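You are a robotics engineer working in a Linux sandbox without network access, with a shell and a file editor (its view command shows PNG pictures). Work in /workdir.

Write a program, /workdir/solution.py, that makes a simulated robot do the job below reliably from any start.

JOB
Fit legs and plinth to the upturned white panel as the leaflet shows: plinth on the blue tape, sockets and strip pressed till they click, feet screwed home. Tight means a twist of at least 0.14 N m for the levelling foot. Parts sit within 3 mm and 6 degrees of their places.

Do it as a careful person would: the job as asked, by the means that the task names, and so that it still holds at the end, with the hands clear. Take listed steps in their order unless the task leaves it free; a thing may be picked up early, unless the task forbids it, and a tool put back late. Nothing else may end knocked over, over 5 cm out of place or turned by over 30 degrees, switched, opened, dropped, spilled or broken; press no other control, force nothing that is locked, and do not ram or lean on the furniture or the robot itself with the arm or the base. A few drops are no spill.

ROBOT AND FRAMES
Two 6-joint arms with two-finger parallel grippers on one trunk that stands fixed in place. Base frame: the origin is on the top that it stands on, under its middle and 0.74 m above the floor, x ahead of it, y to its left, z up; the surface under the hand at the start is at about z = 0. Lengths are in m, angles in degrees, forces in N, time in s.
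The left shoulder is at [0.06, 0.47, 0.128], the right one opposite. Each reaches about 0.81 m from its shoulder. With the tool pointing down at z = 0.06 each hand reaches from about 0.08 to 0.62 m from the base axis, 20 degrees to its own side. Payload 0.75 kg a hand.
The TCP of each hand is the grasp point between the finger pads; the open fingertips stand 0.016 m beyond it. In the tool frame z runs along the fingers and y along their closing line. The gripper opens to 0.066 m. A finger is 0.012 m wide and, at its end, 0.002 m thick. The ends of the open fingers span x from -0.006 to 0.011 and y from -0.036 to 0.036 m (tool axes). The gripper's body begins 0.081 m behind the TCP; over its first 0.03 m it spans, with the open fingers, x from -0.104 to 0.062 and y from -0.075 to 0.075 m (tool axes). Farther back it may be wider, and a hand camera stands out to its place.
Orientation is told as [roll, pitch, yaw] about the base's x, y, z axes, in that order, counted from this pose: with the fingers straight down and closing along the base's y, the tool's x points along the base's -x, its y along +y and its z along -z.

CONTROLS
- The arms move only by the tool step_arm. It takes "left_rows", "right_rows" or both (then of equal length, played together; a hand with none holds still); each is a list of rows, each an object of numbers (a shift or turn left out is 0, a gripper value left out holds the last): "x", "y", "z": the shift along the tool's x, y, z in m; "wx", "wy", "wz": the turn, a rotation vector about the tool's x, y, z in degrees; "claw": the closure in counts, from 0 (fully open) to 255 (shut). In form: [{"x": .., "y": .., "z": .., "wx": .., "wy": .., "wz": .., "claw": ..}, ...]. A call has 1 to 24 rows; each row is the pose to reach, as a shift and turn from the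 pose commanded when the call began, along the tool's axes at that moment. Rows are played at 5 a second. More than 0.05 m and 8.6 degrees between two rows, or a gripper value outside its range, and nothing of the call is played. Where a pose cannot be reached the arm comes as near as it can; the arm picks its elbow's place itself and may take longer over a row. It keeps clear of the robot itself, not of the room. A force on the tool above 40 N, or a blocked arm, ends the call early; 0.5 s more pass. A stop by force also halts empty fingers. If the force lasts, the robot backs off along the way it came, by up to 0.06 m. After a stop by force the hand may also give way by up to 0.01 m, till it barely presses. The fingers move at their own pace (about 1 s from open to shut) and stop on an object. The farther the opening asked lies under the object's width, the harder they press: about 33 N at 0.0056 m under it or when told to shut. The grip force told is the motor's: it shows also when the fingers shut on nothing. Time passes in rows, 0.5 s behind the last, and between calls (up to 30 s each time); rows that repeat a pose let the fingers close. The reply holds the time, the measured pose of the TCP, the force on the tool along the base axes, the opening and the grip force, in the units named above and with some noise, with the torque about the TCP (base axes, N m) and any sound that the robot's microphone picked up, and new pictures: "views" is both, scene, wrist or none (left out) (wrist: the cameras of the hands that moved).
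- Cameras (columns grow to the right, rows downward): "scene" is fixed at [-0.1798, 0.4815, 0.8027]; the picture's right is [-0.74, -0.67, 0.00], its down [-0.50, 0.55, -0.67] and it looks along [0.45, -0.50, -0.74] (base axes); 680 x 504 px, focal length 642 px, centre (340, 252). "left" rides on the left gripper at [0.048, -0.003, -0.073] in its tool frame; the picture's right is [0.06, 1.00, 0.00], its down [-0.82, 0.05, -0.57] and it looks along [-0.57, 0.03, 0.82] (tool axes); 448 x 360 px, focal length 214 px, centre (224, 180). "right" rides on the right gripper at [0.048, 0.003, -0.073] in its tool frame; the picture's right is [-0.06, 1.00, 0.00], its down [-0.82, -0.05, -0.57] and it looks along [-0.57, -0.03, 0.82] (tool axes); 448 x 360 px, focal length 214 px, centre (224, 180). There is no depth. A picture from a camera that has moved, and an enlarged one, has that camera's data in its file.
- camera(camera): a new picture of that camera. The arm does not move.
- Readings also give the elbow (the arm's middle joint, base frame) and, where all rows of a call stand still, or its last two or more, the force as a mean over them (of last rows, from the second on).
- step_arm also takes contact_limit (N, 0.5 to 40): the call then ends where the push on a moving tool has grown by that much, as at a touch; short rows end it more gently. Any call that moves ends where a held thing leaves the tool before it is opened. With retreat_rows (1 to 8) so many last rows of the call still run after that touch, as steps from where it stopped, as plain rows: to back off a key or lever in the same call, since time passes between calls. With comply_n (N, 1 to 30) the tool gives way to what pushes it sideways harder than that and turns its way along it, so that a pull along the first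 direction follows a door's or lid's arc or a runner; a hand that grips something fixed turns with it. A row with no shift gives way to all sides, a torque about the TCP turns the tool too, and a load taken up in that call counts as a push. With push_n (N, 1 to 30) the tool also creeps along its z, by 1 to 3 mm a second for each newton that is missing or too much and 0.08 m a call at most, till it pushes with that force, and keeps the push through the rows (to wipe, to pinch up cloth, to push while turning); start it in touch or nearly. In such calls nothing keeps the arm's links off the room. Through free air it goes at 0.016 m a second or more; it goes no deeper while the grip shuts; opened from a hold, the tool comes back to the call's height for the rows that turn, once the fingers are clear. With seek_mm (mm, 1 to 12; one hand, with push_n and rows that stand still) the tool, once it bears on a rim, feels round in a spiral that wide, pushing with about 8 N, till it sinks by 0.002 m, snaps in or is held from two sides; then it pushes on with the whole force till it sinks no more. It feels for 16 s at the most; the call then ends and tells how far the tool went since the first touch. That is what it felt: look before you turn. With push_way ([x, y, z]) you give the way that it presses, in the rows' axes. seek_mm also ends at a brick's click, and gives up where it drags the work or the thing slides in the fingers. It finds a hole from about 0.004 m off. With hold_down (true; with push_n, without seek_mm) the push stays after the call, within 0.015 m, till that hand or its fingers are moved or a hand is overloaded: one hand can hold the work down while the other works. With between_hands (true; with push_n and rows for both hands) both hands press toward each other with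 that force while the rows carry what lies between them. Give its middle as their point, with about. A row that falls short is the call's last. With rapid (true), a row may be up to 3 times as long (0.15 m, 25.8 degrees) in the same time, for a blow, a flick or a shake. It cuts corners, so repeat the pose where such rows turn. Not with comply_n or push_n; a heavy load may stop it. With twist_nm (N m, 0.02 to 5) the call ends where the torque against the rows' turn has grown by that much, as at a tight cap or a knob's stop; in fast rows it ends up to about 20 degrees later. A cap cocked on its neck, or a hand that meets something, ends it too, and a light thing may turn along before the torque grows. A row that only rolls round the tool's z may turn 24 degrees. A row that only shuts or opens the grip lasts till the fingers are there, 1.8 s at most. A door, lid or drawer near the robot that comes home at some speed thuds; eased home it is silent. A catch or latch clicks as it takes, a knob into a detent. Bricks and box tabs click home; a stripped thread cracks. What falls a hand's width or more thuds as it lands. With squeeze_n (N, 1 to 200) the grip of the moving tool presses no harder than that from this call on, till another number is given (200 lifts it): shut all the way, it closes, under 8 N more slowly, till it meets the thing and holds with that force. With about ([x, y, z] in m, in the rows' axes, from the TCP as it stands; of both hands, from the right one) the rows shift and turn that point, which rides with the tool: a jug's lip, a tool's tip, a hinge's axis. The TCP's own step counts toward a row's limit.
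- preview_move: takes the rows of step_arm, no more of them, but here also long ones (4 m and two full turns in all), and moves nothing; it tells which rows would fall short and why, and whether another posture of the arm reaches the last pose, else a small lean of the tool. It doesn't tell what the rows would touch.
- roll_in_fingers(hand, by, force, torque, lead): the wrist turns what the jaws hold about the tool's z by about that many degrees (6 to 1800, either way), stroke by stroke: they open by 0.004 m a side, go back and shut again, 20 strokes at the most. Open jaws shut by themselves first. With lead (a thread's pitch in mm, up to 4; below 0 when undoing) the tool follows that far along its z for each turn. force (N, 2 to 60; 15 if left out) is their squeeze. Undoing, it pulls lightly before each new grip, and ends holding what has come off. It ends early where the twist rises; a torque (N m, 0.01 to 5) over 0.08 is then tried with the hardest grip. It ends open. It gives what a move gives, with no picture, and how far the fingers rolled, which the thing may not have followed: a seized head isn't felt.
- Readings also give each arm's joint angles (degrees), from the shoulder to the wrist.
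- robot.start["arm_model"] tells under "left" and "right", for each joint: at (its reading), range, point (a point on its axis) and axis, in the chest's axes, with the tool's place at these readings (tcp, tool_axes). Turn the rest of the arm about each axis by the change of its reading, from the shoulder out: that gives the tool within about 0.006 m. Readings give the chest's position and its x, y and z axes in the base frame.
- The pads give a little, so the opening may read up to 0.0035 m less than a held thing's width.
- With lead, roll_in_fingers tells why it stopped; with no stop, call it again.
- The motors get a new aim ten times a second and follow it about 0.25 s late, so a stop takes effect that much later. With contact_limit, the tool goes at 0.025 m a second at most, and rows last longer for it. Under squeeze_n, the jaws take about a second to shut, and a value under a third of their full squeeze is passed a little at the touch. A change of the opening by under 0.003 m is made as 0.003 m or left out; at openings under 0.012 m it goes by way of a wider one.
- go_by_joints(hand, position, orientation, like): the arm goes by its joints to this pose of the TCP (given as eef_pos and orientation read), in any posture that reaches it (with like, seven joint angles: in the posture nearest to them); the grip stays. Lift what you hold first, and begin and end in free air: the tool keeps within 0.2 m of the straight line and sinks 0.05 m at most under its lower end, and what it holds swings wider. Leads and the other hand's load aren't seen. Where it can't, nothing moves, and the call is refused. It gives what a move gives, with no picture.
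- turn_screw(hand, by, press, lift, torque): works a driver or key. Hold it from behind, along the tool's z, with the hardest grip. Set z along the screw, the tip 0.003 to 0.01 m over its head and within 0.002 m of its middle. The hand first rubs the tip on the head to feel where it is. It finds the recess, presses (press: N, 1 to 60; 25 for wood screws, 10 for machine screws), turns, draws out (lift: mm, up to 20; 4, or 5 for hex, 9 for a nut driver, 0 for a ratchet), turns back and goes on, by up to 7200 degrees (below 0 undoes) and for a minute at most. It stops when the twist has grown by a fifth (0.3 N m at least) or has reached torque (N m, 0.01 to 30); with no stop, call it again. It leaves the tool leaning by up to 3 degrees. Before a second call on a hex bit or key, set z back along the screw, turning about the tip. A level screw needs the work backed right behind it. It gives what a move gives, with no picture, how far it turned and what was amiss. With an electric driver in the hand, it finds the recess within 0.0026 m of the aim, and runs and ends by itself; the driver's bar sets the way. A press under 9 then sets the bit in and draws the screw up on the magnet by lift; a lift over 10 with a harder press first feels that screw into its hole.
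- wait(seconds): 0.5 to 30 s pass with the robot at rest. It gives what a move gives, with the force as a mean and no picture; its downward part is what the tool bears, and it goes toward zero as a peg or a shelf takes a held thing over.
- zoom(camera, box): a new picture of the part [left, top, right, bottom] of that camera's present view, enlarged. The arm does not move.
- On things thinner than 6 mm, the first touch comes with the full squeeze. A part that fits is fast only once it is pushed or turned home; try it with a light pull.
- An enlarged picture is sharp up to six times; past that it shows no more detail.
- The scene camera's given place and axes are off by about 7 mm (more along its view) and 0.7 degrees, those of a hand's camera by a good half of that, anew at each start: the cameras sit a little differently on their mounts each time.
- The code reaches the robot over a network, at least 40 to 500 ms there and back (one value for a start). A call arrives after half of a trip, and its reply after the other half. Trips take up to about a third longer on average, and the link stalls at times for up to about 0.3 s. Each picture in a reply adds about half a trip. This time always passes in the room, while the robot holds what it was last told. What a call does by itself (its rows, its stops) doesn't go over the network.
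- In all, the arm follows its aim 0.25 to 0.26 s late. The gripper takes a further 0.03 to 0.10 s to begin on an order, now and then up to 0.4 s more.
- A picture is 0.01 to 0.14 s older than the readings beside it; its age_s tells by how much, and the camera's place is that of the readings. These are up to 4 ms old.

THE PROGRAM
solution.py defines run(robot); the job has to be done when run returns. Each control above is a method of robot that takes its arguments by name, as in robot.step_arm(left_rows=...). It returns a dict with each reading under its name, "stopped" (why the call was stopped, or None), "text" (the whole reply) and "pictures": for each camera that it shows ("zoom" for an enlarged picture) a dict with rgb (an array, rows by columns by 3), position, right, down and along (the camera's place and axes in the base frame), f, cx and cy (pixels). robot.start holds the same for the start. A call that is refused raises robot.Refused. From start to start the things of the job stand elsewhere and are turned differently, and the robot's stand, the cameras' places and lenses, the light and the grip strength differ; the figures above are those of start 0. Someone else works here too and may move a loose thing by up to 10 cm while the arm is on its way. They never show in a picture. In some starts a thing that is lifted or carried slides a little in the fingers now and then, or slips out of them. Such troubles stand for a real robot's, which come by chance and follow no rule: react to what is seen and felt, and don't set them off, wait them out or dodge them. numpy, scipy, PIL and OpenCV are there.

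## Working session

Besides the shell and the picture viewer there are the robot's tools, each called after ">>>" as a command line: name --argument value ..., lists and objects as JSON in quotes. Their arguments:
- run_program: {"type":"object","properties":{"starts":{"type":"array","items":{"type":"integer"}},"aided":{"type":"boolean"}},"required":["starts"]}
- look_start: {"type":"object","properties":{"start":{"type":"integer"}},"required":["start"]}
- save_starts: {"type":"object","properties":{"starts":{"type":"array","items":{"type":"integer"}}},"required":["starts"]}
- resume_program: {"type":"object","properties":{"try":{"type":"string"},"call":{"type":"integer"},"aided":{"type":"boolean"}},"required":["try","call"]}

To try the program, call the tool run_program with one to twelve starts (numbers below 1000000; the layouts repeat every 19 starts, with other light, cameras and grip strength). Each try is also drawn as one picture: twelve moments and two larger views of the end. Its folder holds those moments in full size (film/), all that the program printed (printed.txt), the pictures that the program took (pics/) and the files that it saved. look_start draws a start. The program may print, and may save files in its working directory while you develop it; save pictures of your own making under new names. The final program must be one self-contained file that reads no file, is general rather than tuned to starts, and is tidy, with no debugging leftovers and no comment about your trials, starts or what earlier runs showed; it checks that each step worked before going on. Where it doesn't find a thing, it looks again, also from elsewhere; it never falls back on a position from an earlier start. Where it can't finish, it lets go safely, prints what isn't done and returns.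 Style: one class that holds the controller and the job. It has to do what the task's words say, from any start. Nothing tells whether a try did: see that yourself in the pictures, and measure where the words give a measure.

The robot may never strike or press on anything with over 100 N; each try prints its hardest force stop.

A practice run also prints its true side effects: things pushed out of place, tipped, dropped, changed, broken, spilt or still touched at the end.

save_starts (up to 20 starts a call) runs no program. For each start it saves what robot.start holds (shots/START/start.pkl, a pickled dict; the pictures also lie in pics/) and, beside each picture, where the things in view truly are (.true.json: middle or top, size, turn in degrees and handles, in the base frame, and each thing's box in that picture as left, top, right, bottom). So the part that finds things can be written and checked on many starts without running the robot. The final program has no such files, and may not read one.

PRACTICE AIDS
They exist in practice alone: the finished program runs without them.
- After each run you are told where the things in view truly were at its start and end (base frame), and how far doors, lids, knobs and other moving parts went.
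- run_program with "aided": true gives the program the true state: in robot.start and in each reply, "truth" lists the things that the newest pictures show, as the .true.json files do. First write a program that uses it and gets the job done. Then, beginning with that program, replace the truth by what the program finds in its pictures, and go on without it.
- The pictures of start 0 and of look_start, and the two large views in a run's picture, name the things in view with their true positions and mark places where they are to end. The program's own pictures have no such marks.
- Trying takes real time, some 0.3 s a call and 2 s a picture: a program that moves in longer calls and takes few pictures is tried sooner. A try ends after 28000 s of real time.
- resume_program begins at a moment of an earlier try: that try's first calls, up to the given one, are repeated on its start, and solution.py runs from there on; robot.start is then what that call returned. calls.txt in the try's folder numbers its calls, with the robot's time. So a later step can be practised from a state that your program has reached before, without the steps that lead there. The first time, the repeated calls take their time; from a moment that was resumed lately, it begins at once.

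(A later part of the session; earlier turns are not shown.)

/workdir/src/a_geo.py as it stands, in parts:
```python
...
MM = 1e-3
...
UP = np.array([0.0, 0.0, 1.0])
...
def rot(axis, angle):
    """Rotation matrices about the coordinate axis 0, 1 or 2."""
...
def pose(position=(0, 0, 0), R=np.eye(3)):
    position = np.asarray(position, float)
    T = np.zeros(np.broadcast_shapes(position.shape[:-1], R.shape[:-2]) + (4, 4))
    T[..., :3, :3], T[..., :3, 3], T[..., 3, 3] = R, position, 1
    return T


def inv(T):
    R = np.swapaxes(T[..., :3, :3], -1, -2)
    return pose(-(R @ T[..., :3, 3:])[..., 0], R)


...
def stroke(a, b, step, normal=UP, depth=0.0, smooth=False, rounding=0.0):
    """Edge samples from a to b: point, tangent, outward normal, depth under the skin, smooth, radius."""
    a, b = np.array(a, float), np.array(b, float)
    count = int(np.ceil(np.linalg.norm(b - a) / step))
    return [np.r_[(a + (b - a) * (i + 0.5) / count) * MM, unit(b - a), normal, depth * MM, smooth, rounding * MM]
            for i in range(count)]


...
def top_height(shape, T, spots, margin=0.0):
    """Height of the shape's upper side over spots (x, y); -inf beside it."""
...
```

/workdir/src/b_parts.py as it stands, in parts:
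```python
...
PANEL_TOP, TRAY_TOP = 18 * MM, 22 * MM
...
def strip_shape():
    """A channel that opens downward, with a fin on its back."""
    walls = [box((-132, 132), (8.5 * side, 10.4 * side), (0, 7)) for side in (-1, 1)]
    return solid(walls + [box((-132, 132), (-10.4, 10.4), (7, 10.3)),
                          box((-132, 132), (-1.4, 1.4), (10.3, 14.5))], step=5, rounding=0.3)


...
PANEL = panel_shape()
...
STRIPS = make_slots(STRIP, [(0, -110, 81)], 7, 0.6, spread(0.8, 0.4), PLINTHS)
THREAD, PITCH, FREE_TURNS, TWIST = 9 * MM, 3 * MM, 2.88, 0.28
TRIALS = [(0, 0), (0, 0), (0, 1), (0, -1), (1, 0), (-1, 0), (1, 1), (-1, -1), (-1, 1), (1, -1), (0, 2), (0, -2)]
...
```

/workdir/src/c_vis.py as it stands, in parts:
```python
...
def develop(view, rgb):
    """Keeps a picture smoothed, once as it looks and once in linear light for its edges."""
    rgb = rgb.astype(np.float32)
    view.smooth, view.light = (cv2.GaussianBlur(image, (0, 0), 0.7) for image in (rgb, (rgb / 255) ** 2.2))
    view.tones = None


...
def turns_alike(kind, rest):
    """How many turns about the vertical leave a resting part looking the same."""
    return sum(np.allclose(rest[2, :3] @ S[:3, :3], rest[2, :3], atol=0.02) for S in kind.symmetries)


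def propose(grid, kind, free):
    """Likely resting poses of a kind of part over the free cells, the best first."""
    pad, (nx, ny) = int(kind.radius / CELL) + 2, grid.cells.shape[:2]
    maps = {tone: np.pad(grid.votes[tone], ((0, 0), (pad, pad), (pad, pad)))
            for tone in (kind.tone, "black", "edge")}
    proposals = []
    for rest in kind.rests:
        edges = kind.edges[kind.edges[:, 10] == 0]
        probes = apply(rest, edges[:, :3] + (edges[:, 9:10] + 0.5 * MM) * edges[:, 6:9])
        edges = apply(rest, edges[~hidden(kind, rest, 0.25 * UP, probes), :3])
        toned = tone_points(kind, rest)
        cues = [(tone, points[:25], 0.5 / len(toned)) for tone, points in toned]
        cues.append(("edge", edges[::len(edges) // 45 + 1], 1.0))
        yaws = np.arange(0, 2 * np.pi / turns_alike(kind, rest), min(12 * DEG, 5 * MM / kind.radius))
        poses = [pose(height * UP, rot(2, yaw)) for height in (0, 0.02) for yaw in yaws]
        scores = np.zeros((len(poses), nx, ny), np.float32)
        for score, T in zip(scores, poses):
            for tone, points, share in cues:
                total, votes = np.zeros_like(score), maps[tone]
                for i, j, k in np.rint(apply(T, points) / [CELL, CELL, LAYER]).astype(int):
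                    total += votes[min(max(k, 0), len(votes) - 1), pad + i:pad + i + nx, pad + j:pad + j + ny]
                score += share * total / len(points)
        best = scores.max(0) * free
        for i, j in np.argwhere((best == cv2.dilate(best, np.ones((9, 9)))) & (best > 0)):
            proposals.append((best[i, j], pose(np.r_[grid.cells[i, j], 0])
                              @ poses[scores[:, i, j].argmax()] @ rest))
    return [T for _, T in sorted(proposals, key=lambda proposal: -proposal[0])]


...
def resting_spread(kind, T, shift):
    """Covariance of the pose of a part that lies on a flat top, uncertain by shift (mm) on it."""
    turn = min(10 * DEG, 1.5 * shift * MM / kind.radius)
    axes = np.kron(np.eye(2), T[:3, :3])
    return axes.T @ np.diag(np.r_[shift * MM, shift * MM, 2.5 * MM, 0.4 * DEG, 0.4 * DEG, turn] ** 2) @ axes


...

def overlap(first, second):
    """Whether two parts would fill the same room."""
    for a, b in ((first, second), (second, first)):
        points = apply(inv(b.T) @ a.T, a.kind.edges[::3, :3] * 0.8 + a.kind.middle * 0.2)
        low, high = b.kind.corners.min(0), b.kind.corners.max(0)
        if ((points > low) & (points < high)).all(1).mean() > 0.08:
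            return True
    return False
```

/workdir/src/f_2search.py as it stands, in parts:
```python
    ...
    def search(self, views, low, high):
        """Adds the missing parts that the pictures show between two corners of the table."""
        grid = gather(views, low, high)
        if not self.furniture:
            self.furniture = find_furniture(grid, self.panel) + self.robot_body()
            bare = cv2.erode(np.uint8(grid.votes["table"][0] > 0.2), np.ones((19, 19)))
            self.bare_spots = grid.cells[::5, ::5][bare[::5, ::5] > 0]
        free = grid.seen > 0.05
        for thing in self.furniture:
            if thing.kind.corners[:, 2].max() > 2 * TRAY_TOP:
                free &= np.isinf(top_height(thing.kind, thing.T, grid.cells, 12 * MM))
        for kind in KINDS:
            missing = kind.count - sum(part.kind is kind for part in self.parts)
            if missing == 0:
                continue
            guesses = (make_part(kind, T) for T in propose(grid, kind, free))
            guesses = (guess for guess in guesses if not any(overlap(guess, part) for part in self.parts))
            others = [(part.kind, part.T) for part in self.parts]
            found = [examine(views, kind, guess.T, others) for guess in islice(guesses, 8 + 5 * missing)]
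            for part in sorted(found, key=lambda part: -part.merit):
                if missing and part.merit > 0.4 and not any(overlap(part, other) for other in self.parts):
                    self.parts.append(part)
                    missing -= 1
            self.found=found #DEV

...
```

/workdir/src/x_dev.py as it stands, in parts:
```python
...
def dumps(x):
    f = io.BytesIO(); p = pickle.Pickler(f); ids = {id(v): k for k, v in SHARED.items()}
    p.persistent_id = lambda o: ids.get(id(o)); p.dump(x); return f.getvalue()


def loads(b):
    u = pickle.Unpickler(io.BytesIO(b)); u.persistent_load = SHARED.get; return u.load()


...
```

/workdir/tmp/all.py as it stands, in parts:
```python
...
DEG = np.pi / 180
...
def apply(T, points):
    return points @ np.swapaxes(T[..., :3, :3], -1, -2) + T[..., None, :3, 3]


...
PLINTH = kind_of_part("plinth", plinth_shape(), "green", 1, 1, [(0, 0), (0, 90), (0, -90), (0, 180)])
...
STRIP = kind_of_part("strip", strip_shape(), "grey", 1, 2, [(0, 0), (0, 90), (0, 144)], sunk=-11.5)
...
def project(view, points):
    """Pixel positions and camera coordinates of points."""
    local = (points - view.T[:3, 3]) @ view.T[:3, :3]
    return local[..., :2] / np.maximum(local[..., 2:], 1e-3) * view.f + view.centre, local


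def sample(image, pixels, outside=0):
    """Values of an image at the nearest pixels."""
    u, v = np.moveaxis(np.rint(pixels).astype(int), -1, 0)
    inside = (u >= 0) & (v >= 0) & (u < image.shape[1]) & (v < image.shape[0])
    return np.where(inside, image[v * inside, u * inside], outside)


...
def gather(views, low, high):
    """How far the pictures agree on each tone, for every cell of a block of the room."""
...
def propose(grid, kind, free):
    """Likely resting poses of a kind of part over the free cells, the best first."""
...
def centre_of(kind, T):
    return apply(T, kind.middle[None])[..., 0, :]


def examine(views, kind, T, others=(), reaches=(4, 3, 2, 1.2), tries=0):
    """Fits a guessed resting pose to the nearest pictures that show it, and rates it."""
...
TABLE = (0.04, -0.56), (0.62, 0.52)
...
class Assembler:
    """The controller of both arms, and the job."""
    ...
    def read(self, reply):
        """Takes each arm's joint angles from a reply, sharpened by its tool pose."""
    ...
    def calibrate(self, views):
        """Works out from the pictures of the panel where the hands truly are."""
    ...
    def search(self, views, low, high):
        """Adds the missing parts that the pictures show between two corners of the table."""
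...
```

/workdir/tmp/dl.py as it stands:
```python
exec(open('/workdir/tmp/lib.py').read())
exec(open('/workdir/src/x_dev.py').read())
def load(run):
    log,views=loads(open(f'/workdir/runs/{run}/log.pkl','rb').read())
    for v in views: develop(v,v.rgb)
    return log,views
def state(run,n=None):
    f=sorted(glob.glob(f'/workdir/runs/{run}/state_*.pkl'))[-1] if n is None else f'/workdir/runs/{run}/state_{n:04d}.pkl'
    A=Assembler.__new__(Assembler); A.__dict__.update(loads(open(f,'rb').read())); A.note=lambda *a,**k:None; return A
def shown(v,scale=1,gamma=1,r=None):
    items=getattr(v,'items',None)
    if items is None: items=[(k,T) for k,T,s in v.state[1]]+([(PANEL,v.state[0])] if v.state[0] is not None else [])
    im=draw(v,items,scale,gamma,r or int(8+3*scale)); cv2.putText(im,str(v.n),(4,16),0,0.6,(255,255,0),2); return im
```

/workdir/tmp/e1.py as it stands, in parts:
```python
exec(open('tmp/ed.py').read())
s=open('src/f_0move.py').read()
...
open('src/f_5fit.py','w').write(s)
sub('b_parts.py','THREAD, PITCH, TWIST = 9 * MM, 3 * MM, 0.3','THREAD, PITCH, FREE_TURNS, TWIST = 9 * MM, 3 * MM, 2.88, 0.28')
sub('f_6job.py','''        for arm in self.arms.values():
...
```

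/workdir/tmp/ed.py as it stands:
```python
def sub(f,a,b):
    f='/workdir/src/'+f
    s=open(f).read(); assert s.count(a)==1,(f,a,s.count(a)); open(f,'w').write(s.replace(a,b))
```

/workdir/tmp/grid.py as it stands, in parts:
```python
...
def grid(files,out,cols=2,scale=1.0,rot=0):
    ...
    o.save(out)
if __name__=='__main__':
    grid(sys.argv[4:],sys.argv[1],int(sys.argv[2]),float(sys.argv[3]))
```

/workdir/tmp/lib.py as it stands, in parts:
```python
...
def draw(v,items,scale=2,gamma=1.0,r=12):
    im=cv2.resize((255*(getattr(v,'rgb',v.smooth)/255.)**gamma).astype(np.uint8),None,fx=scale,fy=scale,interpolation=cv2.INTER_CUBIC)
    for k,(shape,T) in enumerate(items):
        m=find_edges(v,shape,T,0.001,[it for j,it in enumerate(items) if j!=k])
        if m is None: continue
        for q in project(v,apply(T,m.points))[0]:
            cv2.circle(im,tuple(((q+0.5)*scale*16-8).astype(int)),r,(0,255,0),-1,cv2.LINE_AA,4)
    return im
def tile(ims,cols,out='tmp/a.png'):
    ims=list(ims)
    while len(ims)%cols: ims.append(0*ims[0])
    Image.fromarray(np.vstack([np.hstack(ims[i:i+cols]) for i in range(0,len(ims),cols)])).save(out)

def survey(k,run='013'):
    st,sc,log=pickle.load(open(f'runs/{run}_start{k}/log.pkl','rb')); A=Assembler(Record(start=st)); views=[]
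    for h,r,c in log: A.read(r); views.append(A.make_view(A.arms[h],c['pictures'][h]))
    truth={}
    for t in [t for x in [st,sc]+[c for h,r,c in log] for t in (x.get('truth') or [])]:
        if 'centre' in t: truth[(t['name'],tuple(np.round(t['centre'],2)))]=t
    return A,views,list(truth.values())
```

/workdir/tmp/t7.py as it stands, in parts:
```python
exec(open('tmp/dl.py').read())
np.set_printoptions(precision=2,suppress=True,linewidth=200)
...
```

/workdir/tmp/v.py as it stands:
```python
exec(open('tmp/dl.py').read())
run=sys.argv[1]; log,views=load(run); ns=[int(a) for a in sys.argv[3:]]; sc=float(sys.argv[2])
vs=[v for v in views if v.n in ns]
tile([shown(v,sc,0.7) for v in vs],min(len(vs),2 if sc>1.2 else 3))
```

```bash
cd /workdir && export OMP_NUM_THREADS=1 OPENBLAS_NUM_THREADS=1; cat > tmp/ev.py <<'E'
exec(open('tmp/dl.py').read())
NAMES={'socket':'leg socket','leg':'square leg','collar':'collar','foot':'foot','plinth':'notched','grille':'grille','strip':'strip'}
def prepared(k):
    f=f'tmp/prep_{k}.pkl'
    if not os.path.exists(f):
        A,views,truth=survey(k); A.calibrate(views); A.robot=None
        for v in views: v.rgb=None; v.tones=None
        open(f,'wb').write(pickle.dumps((A.__dict__,views,truth)))
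    d,views,truth=pickle.load(open(f,'rb')); A=Assembler.__new__(Assembler); A.__dict__.update(d); A.note=lambda *a,**k:None
    return A,views,truth
def report(k,A,truth,dt):
    pairs=[]
    for p in A.parts:
        ts=[t for t in truth if NAMES[p.kind.name] in t['name']]
        c=centre_of(p.kind,p.T)
        t=min(ts,key=lambda t:np.linalg.norm(c-t['centre']),default=None); pairs.append((p,c,t))
    ok=[(c,np.array(t['centre'])) for p,c,t in pairs if t and np.linalg.norm(c-t['centre'])<0.02]
    C=np.array([a for a,b in ok]); D=np.array([b-a for a,b in ok]); X=np.c_[C[:,:2],np.ones(len(C))]
    W=np.linalg.lstsq(X,D[:,:2],rcond=None)[0]
    out=[]
    for p,c,t in pairs:
        if t is None: out.append(f'{p.kind.name}:notruth'); continue
        e=(c-t['centre']-np.r_[np.r_[c[:2],1]@W,0])*1000; tilt=np.arccos(np.clip(p.T[2,2],-1,1))/DEG
        bad=np.abs(e).max()>2.5 or abs(tilt-t['tilt'])>6 or p.merit<0.55
        if bad: out.append(f"{p.kind.name} m={p.merit:.2f} e={np.round(e,1)} tilt {tilt:.0f}/{t['tilt']} at {np.round(c*1000)}")
    print(k,'n=%d'%len(A.parts),'%.0fs'%dt,'min merit %.2f'%min(p.merit for p in A.parts),*['\n     '+o for o in out],flush=True)
if __name__=='__main__':
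  for k in [int(a) for a in sys.argv[1:]]:
    A,views,truth=prepared(k); t=time.time(); A.search(views,*TABLE); report(k,A,truth,time.time()-t)
E
(python3 tmp/ev.py 1 2 4 11 > tmp/o1.txt 2>&1 &) ; python3 tmp/ev.py 13 14 17 18 > tmp/o2.txt 2>&1; sleep 8; cat tmp/o1.txt tmp/o2.txt
```

```text
1 n=17 13s min merit 0.49 
     plinth m=0.49 e=[4.3 6.6 0.7] tilt 180/0 at [ 331. -415.   67.] 
     strip m=0.76 e=[-3.7  6.2 -1.4] tilt 0/0 at [338. 364.  40.] 
     grille m=0.87 e=[-2.3  7.9 -1. ] tilt 0/0 at [447. 227.  44.] 
     collar m=0.93 e=[ 2.1  8.5 -0.2] tilt 0/0 at [ 446. -245.   31.] 
     collar m=0.91 e=[2.4 8.6 0.6] tilt 0/0 at [ 443. -329.   32.] 
     leg m=0.91 e=[-2.2  6.2 -0.9] tilt 0/0 at [302. 186.  59.] 
     leg m=0.85 e=[3.  6.8 0. ] tilt 0/0 at [ 300. -323.   60.] 
     leg m=0.78 e=[ 1.7  6.7 -0.6] tilt 0/0 at [ 303. -240.   59.] 
     leg m=0.78 e=[-3.1  6.2 -0.8] tilt 0/0 at [302. 270.  59.] 
     socket m=0.82 e=[-3.   5.2 -0. ] tilt 0/0 at [232. 271.  31.] 
     socket m=0.79 e=[3.  5.7 0.5] tilt 0/0 at [ 230. -321.   31.] 
     socket m=0.69 e=[2.2 4.7 0.4] tilt 33/33 at [ 168. -242.   18.] 
     socket m=0.69 e=[-1.5  4.4 -0.3] tilt 33/33 at [191. 128.  18.] 
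     foot m=0.82 e=[-2.9  7.  -0.2] tilt 0/0 at [373. 270.  21.] 
     foot m=0.81 e=[ 3.1  7.4 -0.1] tilt 0/0 at [ 370. -326.   21.] 
     foot m=0.77 e=[1.7 7.8 0.3] tilt 0/0 at [ 373. -242.   21.] 
     foot m=0.64 e=[-2.   6.7 -0.5] tilt 46/47 at [374. 132.  14.]
2 n=17 12s min merit 0.62 
     plinth m=0.83 e=[ 7.2  5.9 -0.2] tilt 0/0 at [ 348. -352.   66.] 
     strip:notruth 
     grille m=0.79 e=[-2.1  6.7 -0.8] tilt 0/0 at [443. 277.  44.] 
     collar m=0.89 e=[ 5.3  7.9 -0.3] tilt 0/0 at [ 455. -260.   31.] 
     collar m=0.86 e=[ 4.3  7.7 -0.3] tilt 0/0 at [ 453. -176.   31.] 
     leg m=0.85 e=[ 5.2  4.8 -0.8] tilt 0/0 at [ 310. -179.   59.] 
     leg m=0.74 e=[ 6.1  5.  -1.2] tilt 0/0 at [ 311. -263.   59.] 
     leg m=0.73 e=[-0.5  3.8 -0.9] tilt 0/0 at [300. 231.  59.] 
     leg m=0.70 e=[-1.8  3.4 -0.4] tilt 0/0 at [297. 314.  60.] 
     socket m=0.80 e=[6.3 4.3 0.1] tilt 0/0 at [ 241. -264.   31.] 
     socket m=0.79 e=[5.3 4.1 0.2] tilt 0/0 at [ 240. -180.   31.] 
     socket m=0.74 e=[-0.6  2.8 -0.3] tilt 0/0 at [230. 228.  31.] 
     socket m=0.72 e=[-1.8  2.7  0. ] tilt 0/0 at [227. 312.  31.] 
     foot m=0.79 e=[  7.1 -77.   -0.3] tilt 0/0 at [ 381. -261.   21.] 
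     foot m=0.77 e=[-1.   5.5 -0.3] tilt 0/0 at [370. 233.  21.] 
     foot m=0.75 e=[-2.2  5.4 -0.9] tilt 0/0 at [367. 317.  20.] 
     foot m=0.69 e=[ 5.   6.7 -0.2] tilt 0/0 at [ 380. -178.   21.]
4 n=17 10s min merit 0.74 
     plinth m=0.80 e=[-7.2 -9.6 -0.1] tilt 0/0 at [ 344. -418.   66.] 
     strip:notruth 
     grille m=0.84 e=[  2.7 -10.5  -1. ] tilt 0/0 at [451. 228.  44.] 
     collar m=0.90 e=[ -4.9 -10.9  -0.4] tilt 0/0 at [ 454. -244.   31.] 
     collar m=0.87 e=[ -5.4 -11.   -0.1] tilt 0/0 at [ 453. -329.   31.] 
     leg m=0.94 e=[ 1.3 -9.1 -1. ] tilt 0/0 at [313. 169.  59.] 
     leg m=0.81 e=[ 3.2 -8.3 -0.6] tilt 0/0 at [303. 253.  59.] 
     leg m=0.78 e=[-4.1 -8.6 -0.5] tilt 0/0 at [ 311. -243.   59.] 
     leg m=0.74 e=[-5.7 -8.5 -0.5] tilt 0/0 at [ 310. -327.   59.] 
     socket m=0.83 e=[-4.5 -7.4 -0. ] tilt 0/0 at [ 241. -243.   31.] 
     socket m=0.82 e=[ 2.4 -7.2  0.2] tilt 0/0 at [233. 245.  31.] 
     socket m=0.80 e=[ 1.6 -7.8 -0.2] tilt 0/0 at [243. 161.  31.] 
     socket m=0.74 e=[-5.  -7.2  0.1] tilt 93/93 at [ 171. -268.   19.] 
     foot m=0.83 e=[-4.3 -9.6 -0.4] tilt 0/0 at [ 381. -244.   21.] 
     foot m=0.81 e=[-5.7 -9.9 -0.3] tilt 0/0 at [ 380. -328.   21.] 
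     foot m=0.80 e=[ 2.8 -9.8 -0.6] tilt 0/0 at [372. 261.  20.] 
     foot m=0.80 e=[ 1.9 -9.6 -0.4] tilt 0/0 at [382. 177.  21.]
11 n=17 11s min merit 0.51 
     plinth m=0.81 e=[2.6 3.6 1. ] tilt 0/0 at [ 359. -403.   67.] 
     strip:notruth 
     collar m=0.88 e=[2.1 3.4 0.3] tilt 0/0 at [ 468. -313.   31.] 
     collar m=0.87 e=[ 2.4  3.4 -0.5] tilt 0/0 at [ 468. -229.   30.] 
     leg m=0.83 e=[ 2.6  3.2 -0.7] tilt 0/0 at [ 324. -229.   59.] 
     leg m=0.77 e=[ 2.9  3.9 -0.2] tilt 0/0 at [ 325. -313.   60.] 
     socket m=0.83 e=[2.  3.2 0.7] tilt 0/0 at [ 169. -321.   20.] 
     socket m=0.82 e=[2.5 3.5 0.3] tilt 0/0 at [ 254. -229.   31.] 
     foot m=0.83 e=[  2.9 -80.8  -0.1] tilt 0/0 at [ 395. -314.   21.] 
     foot m=0.81 e=[ 2.7  3.6 -0.2] tilt 0/0 at [ 394. -229.   21.]
13 n=17 13s min merit 0.66 
     plinth m=0.80 e=[-7.4 -0.8 -0.4] tilt 0/0 at [ 346. -407.   66.] 
     strip m=0.68 e=[-4.2 -0.  -1. ] tilt 0/0 at [337. 360.  40.] 
     grille m=0.82 e=[-5.  -1.1 -0.9] tilt 0/0 at [451. 227.  44.] 
     collar m=0.87 e=[-6.2 -1.1 -0.6] tilt 0/0 at [ 455. -317.   30.] 
     collar m=0.86 e=[-6.1 -1.  -0.4] tilt 0/0 at [ 455. -232.   31.] 
     leg m=0.86 e=[-4.9 -0.4 -1.1] tilt 0/0 at [308. 181.  59.] 
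     leg m=0.77 e=[-6.5 -0.2 -1.2] tilt 0/0 at [ 312. -232.   59.] 
     leg m=0.70 e=[-4.3 -0.5 -1. ] tilt 0/0 at [305. 265.  59.] 
     leg m=0.69 e=[-7.3 -0.2 -0.6] tilt 0/0 at [ 311. -316.   59.] 
     socket m=0.81 e=[-5.1 -0.7 -0.2] tilt 0/0 at [237. 178.  31.] 
     socket m=0.77 e=[-4.5 -0.5 -0.1] tilt 0/0 at [235. 263.  31.] 
     socket m=0.76 e=[-7.   0.4 -0.5] tilt 0/0 at [ 167. -249.   18.] 
     socket m=0.66 e=[-7.   0.1 -0.4] tilt 33/33 at [ 169. -336.   18.] 
     foot m=0.80 e=[-6.8 -0.9 -1.2] tilt 0/0 at [ 382. -316.   20.] 
     foot m=0.79 e=[-4.3 -1.2 -0.6] tilt 0/0 at [375. 267.  20.] 
     foot m=0.77 e=[-4.7 -1.4 -0.4] tilt 0/0 at [378. 183.  21.] 
     foot m=0.75 e=[-6.8 -0.5 -0.5] tilt 0/0 at [ 381. -232.   21.]
14 n=17 12s min merit 0.44 
     plinth m=0.61 e=[185.2 -22.9 -21.5] tilt 0/0 at [ 539. -433.   45.] 
     strip:notruth 
     grille m=0.88 e=[-12.    6.6  -0.6] tilt 0/0 at [447. 218.  44.] 
     collar m=0.88 e=[-9.   7.5 -0.9] tilt 0/0 at [ 454. -228.   30.] 
     collar m=0.87 e=[-8.5  7.1 -0.9] tilt 0/0 at [ 454. -313.   30.] 
     leg m=0.86 e=[-12.2   5.7  -0.8] tilt 0/0 at [303. 175.  59.] 
     leg m=0.76 e=[-9.7  6.7 -0.7] tilt 0/0 at [ 310. -313.   59.] 
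     leg m=0.74 e=[-12.3   5.4  -0.8] tilt 0/0 at [302. 259.  59.] 
     leg m=0.74 e=[-10.2   7.1  -3.6] tilt 0/0 at [ 310. -228.   56.] 
     socket m=0.85 e=[-12.4   5.6  -0.2] tilt 0/0 at [233. 174.  31.] 
     socket m=0.84 e=[-10.3   6.2  -0.4] tilt 0/0 at [ 240. -229.   31.] 
     socket m=0.80 e=[-10.1   5.8  -0.2] tilt 0/0 at [ 163. -299.   19.] 
     socket m=0.78 e=[-12.7   5.5  -0.3] tilt 0/0 at [232. 258.  31.] 
     foot m=0.81 e=[-12.4   6.5  -0.3] tilt 0/0 at [372. 259.  21.] 
     foot m=0.81 e=[ -9.4 -77.3  -0.5] tilt 0/0 at [ 380. -313.   21.] 
     foot m=0.79 e=[-9.8  7.2 -0.6] tilt 0/0 at [ 380. -228.   20.] 
     foot m=0.76 e=[-12.2   6.7  -0.2] tilt 0/0 at [373. 176.  21.]
17 n=17 10s min merit 0.48 
     plinth m=0.48 e=[  4.2  -3.3 -21.7] tilt 0/0 at [ 352. -458.   44.] 
     strip:notruth 
     grille m=0.79 e=[16.9 -6.4 -1.7] tilt 0/0 at [472. 164.  43.] 
     collar m=0.87 e=[ 8.1 -5.6 -0.1] tilt 0/0 at [ 462. -285.   31.] 
     collar m=0.81 e=[ 6.5 -5.8 -0.4] tilt 0/0 at [ 461. -369.   31.] 
     leg m=0.85 e=[15.2 -3.1 -0.8] tilt 0/0 at [325. 123.  59.] 
     leg m=0.79 e=[17.1 -2.7 -1.2] tilt 0/0 at [327. 208.  59.] 
     leg m=0.76 e=[ 7.2 -2.5 -0.9] tilt 0/0 at [ 319. -283.   59.] 
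     leg m=0.75 e=[ 5.2 -2.3 -0. ] tilt 0/0 at [ 317. -367.   60.] 
     socket m=0.83 e=[15.2 -0.9 -1.1] tilt 0/0 at [256. 125.  30.] 
     socket m=0.77 e=[ 7.4 -0.9  0.3] tilt 0/0 at [ 249. -282.   31.] 
     socket m=0.75 e=[ 5.3  0.3 -0.2] tilt 0/0 at [ 180. -375.   19.] 
     socket m=0.64 e=[20.9 -1.8  5.7] tilt 0/17 at [281. 362.  30.] 
     foot m=0.80 e=[ 5.9 -4.4 -0.3] tilt 0/0 at [ 388. -368.   21.] 
     foot m=0.79 e=[ 7.3 -3.8  0.3] tilt 0/0 at [ 389. -284.   21.] 
     foot m=0.75 e=[17.1 -4.4 -0.7] tilt 0/0 at [396. 207.  20.] 
     foot m=0.66 e=[15.  -4.6 -0.3] tilt 0/0 at [395. 123.  21.]
18 n=16 10s min merit 0.66 
     strip:notruth 
     grille m=0.90 e=[-3.5 10.1 -1. ] tilt 0/0 at [458. 219.  44.] 
     collar m=0.90 e=[ 5.  10.5 -0.3] tilt 0/0 at [ 461. -227.   31.] 
     collar m=0.85 e=[ 6.5 10.4 -0.1] tilt 0/0 at [ 461. -311.   31.] 
     leg m=0.90 e=[-3.2  7.7 -1.3] tilt 0/0 at [313. 176.  59.] 
     leg m=0.81 e=[-4.6  7.7 -1. ] tilt 0/0 at [313. 260.  59.] 
     leg m=0.73 e=[5.2 8.2 0. ] tilt 0/0 at [ 317. -312.   60.] 
     leg m=0.67 e=[ 3.7  7.9 -0.6] tilt 0/0 at [ 317. -228.   59.] 
     socket m=0.84 e=[-3.3  6.3 -0.2] tilt 0/0 at [243. 175.  31.] 
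     socket m=0.82 e=[-4.8  6.5 -0.8] tilt 0/0 at [243. 259.  30.] 
     socket m=0.72 e=[ 5.4  5.9 -0.8] tilt 93/93 at [ 170. -324.   18.] 
     socket m=0.66 e=[5.  5.7 0. ] tilt 33/33 at [ 176. -266.   18.] 
     foot m=0.82 e=[-4.4  8.8 -0.8] tilt 0/0 at [383. 260.  20.] 
     foot m=0.81 e=[  5.9 -75.   -0.4] tilt 0/0 at [ 388. -312.   21.] 
     foot m=0.79 e=[ 4.1  9.3 -0.1] tilt 0/0 at [ 387. -227.   21.] 
     foot m=0.75 e=[-3.   8.9 -0.5] tilt 0/0 at [383. 176.  20.]
```

```bash
cd /workdir && export OMP_NUM_THREADS=1 OPENBLAS_NUM_THREADS=1; sed -i "s/e=(c-t\['centre'\]-np.r_/e=(c-t['centre']+np.r_/; s/        if t is None: out.append(f'{p.kind.name}:notruth'); continue/        if t is None or np.linalg.norm(c-t['centre'])>0.07: out+=[f'{p.kind.name}:notruth {p.merit:.2f} {np.round(c*1000)}']*int(p.kind is not FOOT); continue/" tmp/ev.py; cat > tmp/t8.py <<'E'
import sys; sys.argv=sys.argv[:1]
exec(open('tmp/ev.py').read())
for k in (1,14,18):
    A,views,truth=prepared(k); grid=gather(views,*TABLE); print(k,len(views),[t['centre'] for t in truth if 'notched' in t['name']])
    for T in propose(grid,PLINTH,grid.seen>0.05)[:6]:
        p=examine(views,PLINTH,T); print('  ',np.round(T[:3,3]*1000),np.round(T[:3,1],1),np.round(T[:3,2],1),round(p.merit,2),np.round(p.T[:3,3]*1000))
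E
python3 tmp/t8.py
```

```text
1 22 [[0.329, -0.418, 0.066]]
   [ 331. -417.    0.] [0. 1. 0.] [0. 0. 1.] 0.41 [ 331. -418.   -1.]
   [ 334. -420.  108.] [0. 1. 0.] [ 0.  0. -1.] 0.49 [ 331. -419.  111.]
   [ 325. -391.   88.] [-0.1 -1.   0. ] [-0. -0. -1.] 0.18 [ 326. -390.   88.]
   [ 525. -452.    0.] [-0.4 -0.9  0. ] [0. 0. 1.] 0.18 [ 525. -452.   -1.]
   [584. -19. 108.] [-1.  -0.2  0. ] [-0. -0. -1.] -0.14 [585. -19. 107.]
   [611.  15. 108.] [-1.   0.2  0. ] [-0.  0. -1.] -0.04 [611.  15. 107.]
14 22 [[0.35, -0.406, 0.066]]
   [ 346. -402.    0.] [0. 1. 0.] [0. 0. 1.] 0.38 [ 346. -403.   -0.]
   [ 322. -402.    0.] [0. 1. 0.] [0. 0. 1.] 0.33 [ 322. -403.   -1.]
   [ 367. -402.    0.] [0. 1. 0.] [0. 0. 1.] 0.31 [ 367. -401.    3.]
   [ 343. -394.   88.] [ 0. -1.  0.] [ 0. -0. -1.] 0.28 [ 342. -397.   84.]
   [ 343. -369.   36.] [ 0. -0. -1.] [ 0. -1.  0.] 0.03 [ 343. -367.   36.]
   [ 400. -397.   88.] [-0.1 -1.   0. ] [-0. -0. -1.] 0.32 [ 401. -398.   87.]
18 22 [[0.35, -0.406, 0.066]]
   [ 355. -402.    0.] [0. 1. 0.] [0. 0. 1.] 0.29 [ 355. -402.    1.]
   [ 334. -390.   20.] [0. 1. 0.] [0. 0. 1.] 0.3 [ 333. -390.   22.]
   [588. -37. 108.] [ 1.  -0.1  0. ] [ 0. -0. -1.] -0.01 [587. -38. 109.]
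   [575.  13. 108.] [-1.  -0.1  0. ] [-0. -0. -1.] -0.03 [573.  15. 109.]
   [588.  40. 108.] [1. 0. 0.] [ 0.  0. -1.] -0.15 [588.  40. 109.]
   [ 385. -402.    0.] [0.1 1.  0. ] [0. 0. 1.] 0.29 [ 385. -401.    1.]
```

```bash
cd /workdir && export OMP_NUM_THREADS=1 OPENBLAS_NUM_THREADS=1; cat > tmp/e2.py <<'E'
exec(open('tmp/ed.py').read())
sub('a_geo.py','count = int(np.ceil(np.linalg.norm(b - a) / step))','count = min(int(np.ceil(np.linalg.norm(b - a) / step)), 40)')
sub('b_parts.py','(10.3, 14.5))], step=5, rounding=0.3)','(10.3, 14.5))], step=1.5, rounding=0.3)')
sub('b_parts.py','FREE_TURNS, TWIST = 9 * MM, 3 * MM, 2.88, 0.28','FREE_TURNS, TWIST = 9 * MM, 3 * MM, 2.96, 0.3')
sub('c_vis.py','''def propose(grid, kind, free):
    """Likely resting poses of a kind of part over the free cells, the best first."""
''','''def propose(grid, kind, free, floor):
    """Likely resting poses of a kind of part over the free cells, the best first.

    floor is the height of what a part would lie on at each cell.
    """
''')
sub('c_vis.py','''    for rest in kind.rests:
        edges = kind.edges[kind.edges[:, 10] == 0]''','''    for rest, height in product(kind.rests, (0, 0.02)):
        edges = kind.edges[kind.edges[:, 10] == 0]''')
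sub('c_vis.py','''        poses = [pose(height * UP, rot(2, yaw)) for height in (0, 0.02) for yaw in yaws]
''','''        poses = pose(height * UP, rot(2, yaws))
''')
sub('c_vis.py','''        best = scores.max(0) * free
''','''        best = (scores.max(0) - 0.25 * (np.abs(floor - height) > 0.01)) * free
''')
sub('c_vis.py','''    return axes.T @ np.diag(np.r_[shift * MM, shift * MM, 2.5 * MM, 0.4 * DEG, 0.4 * DEG, turn] ** 2) @ axes
''','''    flat = np.diag(np.r_[shift * MM, shift * MM, 2.5 * MM, 0.4 * DEG, 0.4 * DEG, turn] ** 2)
    return axes.T @ flat @ axes + np.diag([0.015 * shift * kind.radius, 0, 0, 0, 0, 0]) ** 2
''')
sub('c_vis.py','''def overlap(first''','''def polish(views, part, others):
    """The best of many fits round a found pose, also with the part turned end for end."""
    centre = pose(centre_of(part.kind, part.T))
    turns = (0, np.pi) if turns_alike(part.kind, part.T) == 1 else (0,)
    return max((examine(views, part.kind, centre @ pose(R=rot(2, turn)) @ inv(centre) @ part.T, others, tries=8)
                for turn in turns), key=lambda found: found.merit)


def overlap(first''')
sub('f_2search.py','''        free = grid.seen > 0.05
        for thing in self.furniture:
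            if thing.kind.corners[:, 2].max() > 2 * TRAY_TOP:
                free &= np.isinf(top_height(thing.kind, thing.T, grid.cells, 12 * MM))
''','''        free, floor = grid.seen > 0.05, top_height(PANEL, self.panel, grid.cells).clip(0)
        for thing in self.furniture:
            if thing.kind.corners[:, 2].max() > 2 * TRAY_TOP:
                free &= np.isinf(top_height(thing.kind, thing.T, grid.cells, 12 * MM))
            else:
                floor = np.maximum(floor, top_height(thing.kind, thing.T, grid.cells))
''')
sub('f_2search.py','propose(grid, kind, free))','propose(grid, kind, free, floor))')
sub('f_2search.py','''            found = [examine(views, kind, guess.T, others) for guess in islice(guesses, 8 + 5 * missing)]
            for part in sorted(found, key=lambda part: -part.merit):
                if missing and part.merit > 0.4 and not any(overlap(part, other) for other in self.parts):
                    self.parts.append(part)
                    missing -= 1
''','''            found = [examine(views, kind, guess.T, others) for guess in islice(guesses, 10 + 6 * missing)]
            for _ in range(missing):
                found = [part for part in found if not any(overlap(part, other) for other in self.parts)]
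                found.sort(key=lambda part: -part.merit)
                rivals = [part for part in found if part is found[0] or overlap(part, found[0])][:3]
                best = max((polish(views, part, others) for part in rivals), key=lambda part: part.merit, default=None)
                if best and best.merit > 0.45:
                    self.parts.append(best)
''')
E
python3 tmp/e2.py; python3 - <<'E'
s=open('/workdir/tmp/ev.py').read()
s=s.replace("""        A,views,truth=survey(k); A.calibrate(views); A.robot=None
""","""        if isinstance(k,int): A,views,truth=survey(k); A.calibrate(views); A.robot=None
        else:
            log,views=loads(open(f'/workdir/runs/{k}/log.pkl','rb').read()); views=views[:26]
            for v in views: develop(v,v.rgb); v.state=None
            A=state(k,82); A.arms={v.arm.name:v.arm for v in views}; A.parts=[]; A.furniture=[]; truth={}
            for a in A.arms.values(): a.load=None
            for n,c,kk,r,a in log[:60]:
                for t in r.get('truth') or []:
                    if 'centre' in t: truth[(t['name'],tuple(np.round(t['centre'],2)))]=t
            truth=list(truth.values())
""").replace("[int(a) for a in sys.argv[1:]]","[int(a) if a.isdigit() else a for a in sys.argv[1:]]")
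open('/workdir/tmp/ev.py','w').write(s)
E
(python3 tmp/ev.py 1 2 4 11 016_start2 021_start4 > tmp/o1.txt 2>&1 &) ; python3 tmp/ev.py 13 14 17 18 021_start1 021_start18 > tmp/o2.txt 2>&1; sleep 15; cat tmp/o1.txt tmp/o2.txt
```

```text
1 n=17 41s min merit 0.50 
     plinth m=0.50 e=[ 0.4 -0.4  0.9] tilt 180/0 at [ 331. -415.   67.]
2 n=17 34s min merit 0.68 
     strip:notruth 0.68 [329. 410.  39.]
4 n=17 33s min merit 0.74 
     strip:notruth 0.80 [326. 350.  41.]
11 n=17 35s min merit 0.69 
     strip:notruth 0.69 [345. 349.  40.]
Traceback (most recent call last):
  File "/workdir/tmp/ev.py", line 38, in <module>
    A,views,truth=prepared(k); t=time.time(); A.search(views,*TABLE); report(k,A,truth,time.time()-t)
                  ~~~~~~~~^^^
  File "/workdir/tmp/ev.py", line 17, in prepared
    open(f,'wb').write(pickle.dumps((A.__dict__,views,truth)))
                       ~~~~~~~~~~~~^^^^^^^^^^^^^^^^^^^^^^^^^^
AttributeError: Can't get local object 'state.<locals>.<lambda>'
13 n=17 40s min merit 0.66
14 n=17 34s min merit 0.64 
     strip:notruth 0.64 [335. 353.  41.]
17 n=17 33s min merit 0.63 
     plinth m=0.92 e=[-0.3 -5.7  0.6] tilt 0/0 at [ 352. -465.   67.] 
     strip:notruth 0.74 [363. 301.  40.] 
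     socket m=0.63 e=[0.3 0.8 0.7] tilt 1/17 at [280. 364.  25.]
18 n=17 35s min merit 0.67 
     strip:notruth 0.87 [347. 354.  40.]
Traceback (most recent call last):
  File "/workdir/tmp/ev.py", line 38, in <module>
    A,views,truth=prepared(k); t=time.time(); A.search(views,*TABLE); report(k,A,truth,time.time()-t)
                  ~~~~~~~~^^^
  File "/workdir/tmp/ev.py", line 17, in prepared
    open(f,'wb').write(pickle.dumps((A.__dict__,views,truth)))
                       ~~~~~~~~~~~~^^^^^^^^^^^^^^^^^^^^^^^^^^
AttributeError: Can't get local object 'state.<locals>.<lambda>'
```

```bash
cd /workdir; export OMP_NUM_THREADS=1 OPENBLAS_NUM_THREADS=1; rm -f tmp/prep_0*.pkl; sed -i "s/A.parts=\[\]; A.furniture=\[\]; truth={}/A.parts=[]; A.furniture=[]; truth={}; del A.note/" tmp/ev.py; ls runs/016_start2; (python3 tmp/ev.py 016_start2 021_start4 > tmp/o1.txt 2>&1 &) ; python3 tmp/ev.py 021_start1 021_start18 > tmp/o2.txt 2>&1; sleep 10; cat tmp/o1.txt tmp/o2.txt; cat src/f_2search.py | sed -n 26,62p
```

```text
calls.txt
film
film.png
log.pkl
notes.txt
pics
printed.txt
solution.py
state_0082.pkl
state_0100.pkl
state_0124.pkl
state_0147.pkl
state_0179.pkl
state_0201.pkl
state_0220.pkl
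state_0240.pkl
state_0260.pkl
state_0282.pkl
state_0295.pkl
state_0321.pkl
016_start2 n=17 40s min merit 0.52 
     strip:notruth 0.68 [329. 410.  41.] 
     socket m=0.52 e=[ 0.7  0.4 -0.1] tilt 0/0 at [228. 313.  31.]
021_start4 n=17 42s min merit 0.73 
     strip:notruth 0.87 [326. 350.  41.]
021_start1 n=17 40s min merit 0.63 
     strip:notruth 0.81 [338. 364.  40.]
021_start18 n=17 44s min merit 0.65 
     strip m=0.79 e=[ 6.8  0.3 -0.7] tilt 0/0 at [355. 354.  40.]
        self.parts = [other for other in self.parts if other is not part]

    def search(self, views, low, high):
        """Adds the missing parts that the pictures show between two corners of the table."""
        grid = gather(views, low, high)
        if not self.furniture:
            self.furniture = find_furniture(grid, self.panel) + self.robot_body()
            bare = cv2.erode(np.uint8(grid.votes["table"][0] > 0.2), np.ones((19, 19)))
            self.bare_spots = grid.cells[::5, ::5][bare[::5, ::5] > 0]
        free, floor = grid.seen > 0.05, top_height(PANEL, self.panel, grid.cells).clip(0)
        for thing in self.furniture:
            if thing.kind.corners[:, 2].max() > 2 * TRAY_TOP:
                free &= np.isinf(top_height(thing.kind, thing.T, grid.cells, 12 * MM))
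            else:
                floor = np.maximum(floor, top_height(thing.kind, thing.T, grid.cells))
        for kind in KINDS:
            missing = kind.count - sum(part.kind is kind for part in self.parts)
            if missing == 0:
                continue
            guesses = (make_part(kind, T) for T in propose(grid, kind, free, floor))
            guesses = (guess for guess in guesses if not any(overlap(guess, part) for part in self.parts))
            others = [(part.kind, part.T) for part in self.parts]
            found = [examine(views, kind, guess.T, others) for guess in islice(guesses, 10 + 6 * missing)]
            for _ in range(missing):
                found = [part for part in found if not any(overlap(part, other) for other in self.parts)]
                found.sort(key=lambda part: -part.merit)
                rivals = [part for part in found if part is found[0] or overlap(part, found[0])][:3]
                best = max((polish(views, part, others) for part in rivals), key=lambda part: part.merit, default=None)
                if best and best.merit > 0.45:
                    self.parts.append(best)
            self.found=found #DEV

    def robot_body(self):
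        """The trunk's pole and the arms' bases."""
        blocks = [lathe([(62, 0), (62, 600)], (20, 0), 8)]
        blocks += [lathe([(105, 0), (105, 20), (70, 170)], arm.shoulder[:2] / MM, 8)
                   for arm in self.arms.values()]
```

```bash
cd /workdir && export OMP_NUM_THREADS=1 OPENBLAS_NUM_THREADS=1; cat > tmp/t9.py <<'E'
import sys; sys.argv=sys.argv[:1]
exec(open('tmp/ev.py').read())
A,views,truth=prepared('021_start18')
B=state('021_start18',82); T=[p.T for p in B.parts if p.kind is STRIP][0]; print(T[:3,3])
for dx in range(-12,13,3):
    p=examine(views,STRIP,T@pose((dx*MM,0,0))); print(dx,round(p.merit,3),np.round((inv(T)@p.T)[:3,3]*1000,1))
c=centre_of(STRIP,T)
vs=[v for v in views if sample(v.clear, project(v, apply(T, STRIP.corners))[0]).mean() > 0.4]
vs=sorted(vs,key=lambda v:np.linalg.norm(v.T[:3,3]-c))[:6]
for v in vs: v.rgb=v.smooth
tile([draw(v,[(STRIP,T)],1,1,8) for v in vs],3)
E
python3 tmp/t9.py
```

```text
[0.3 0.4 0. ]
-12 0.765 [-12.   0.   0.]
-9 0.772 [-10.8   0.    0. ]
-6 0.791 [-5.9  0.   0. ]
-3 0.896 [-0.1  0.   0. ]
0 0.895 [-0.1  0.   0. ]
3 0.895 [-0.  0.  0.]
6 0.79 [ 8.  0. -0.]
9 0.791 [10.3  0.  -0. ]
12 0.793 [12.5  0.  -0. ]
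```

View /workdir/tmp/a.png

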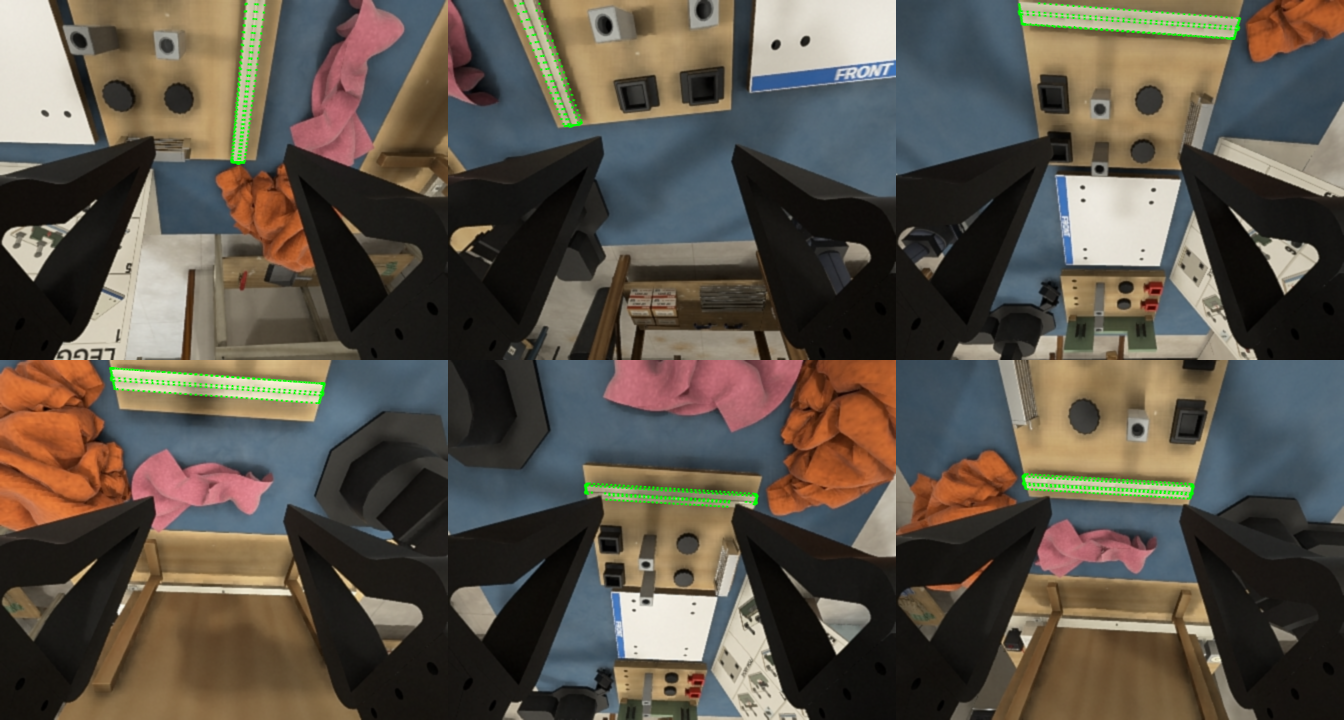

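```bash
cd /workdir && export OMP_NUM_THREADS=1 OPENBLAS_NUM_THREADS=1; python3 tmp/v.py 022_start4 1 640 642 650 660 662 675
```

```text
(no output)
```

View /workdir/tmp/a.png

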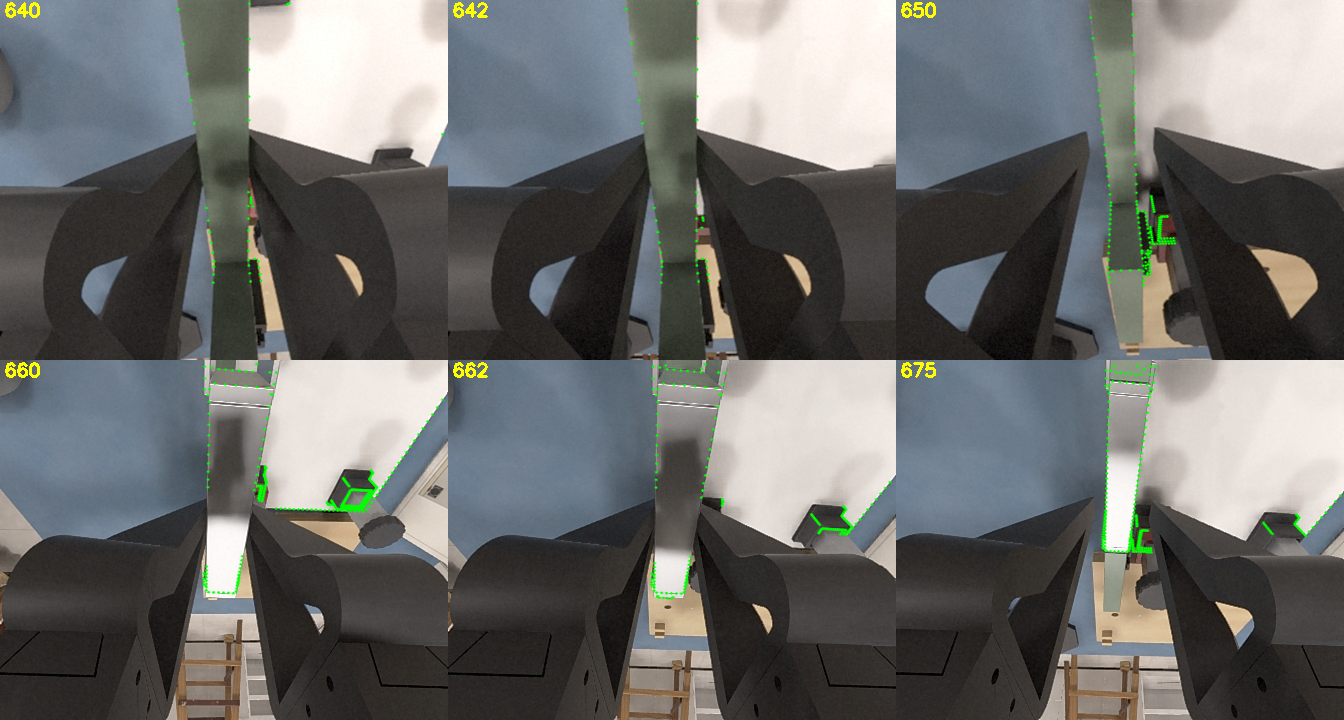

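```bash
cd /workdir && cat runs/02[12]*/notes.txt runs/016*/notes.txt | grep " panel support" | sed 's/.*support=//; s/ n=/ /; s/ off.*//' | awk '$2>40' | sort -n | head -14 | tr '\n' ';'; echo; cat runs/02[12]*/notes.txt | grep " sits" | sed 's/.*support=//; s/ n=/ /; s/ off.*//' | sort -n | head -8 | tr '\n' ';'; echo;  cat runs/02[12]*/notes.txt | grep "pick look" | sed 's/.*merit=//; s/ moved.*//' | sort -n | head -10 | tr '\n' ';'; echo; cat runs/02[12]*/notes.txt | grep " grasp firm" | sed 's/.*firm=//; s/ n=/ /; s/ d=.*slid=/ /; s/ e=.*//' | sort -n | head -12 | tr '\n' ';'; echo; cat runs/02[12]*/notes.txt | grep " host " | sed 's/.*support=//; s/ n=/ /; s/ off.*//' | awk '$2>10' | sort -n | head -10 | tr '\n' ';'; echo; sed -n '/def install/,$p' src/f_5fit.py
```

```text
0.28 139;0.46 298;0.59 218;0.61 108;0.68 99;0.69 122;0.7 42;0.71 333;0.71 43;0.71 445;0.71 548;0.71 62;0.72 150;0.72 215;
0.57 207;0.6 113;0.61 215;0.65 118;0.66 117;0.66 123;0.66 126;0.67 130;
-0.04;0.56;0.67;0.67;0.69;0.7;0.7;0.71;0.71;0.71;
0.58 90 0.6;0.59 88 0.62;0.59 89 0.61;0.6 84 0.61;0.61 89 0.65;0.61 92 0.63;0.62 87 0.67;0.62 91 0.64;0.63 156 0.63;0.63 88 0.64;0.64 92 0.65;0.64 92 0.66;
0.61 31;0.7 74;0.75 34;0.75 47;0.76 38;0.78 90;0.79 38;0.79 46;0.8 23;0.81 44;
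    def install(self, move):
        """Fits the held part to its slot, lets go, and looks whether it sits there."""
        arm, part, slot = move.arm, move.part, move.slot
        self.travel(arm, lifted(move.target, slot.depth + HOVER) @ arm.grasp, above=0.05)
        target = self.sight(move, spread((3, 3, 0.5), (0.1, 0.1, 1)), (6, 4, 2.5, 1.5, 1))
        self.clicked = False
        target = self.hang(move, target) if part.kind is PLINTH else self.enter(move, target)
        if part.kind is FOOT:
            self.sink(arm, self.height(arm, target) - THREAD)
        else:
            self.glide(arm, lifted(target, -2 * MM) @ arm.grasp, pace=5 * MM)
            self.rep("down", arm, target) #DEV
            part.T = target #DEV
            done = self.click(arm) if part.kind is SOCKET or part.kind is STRIP else self.height(arm, target) < 2.5 * MM
        self.release(arm, arm.grip)
        part.T, part.slot = target @ inv(move.turn), slot
        if part.kind is FOOT:
            part.T = lifted(part.T, THREAD)
            arm, done = self.screw(part)
            part.T = target @ inv(move.turn)
        view = self.look(arm)
        self.check_panel(view, spread((2, 2, 0.5), (0.1, 0.1, 0.7)), (4, 2.5, 1.5, 1))
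        found = best_fit([view], part.kind, part.T, 4 * slot.slack, (3, 2, 1.2, 0.8), self.neighbours(part), 4)
        view.items.append((part.kind, found.T)) #DEV
        self.note("sits", done=done, support=found.support, n=found.seen, off=diff(self.panel @ slot.place, found.T)) #DEV
        if not done:
            raise Failure("the %s is not home" % part.kind.name)
        part.T = found.T
```

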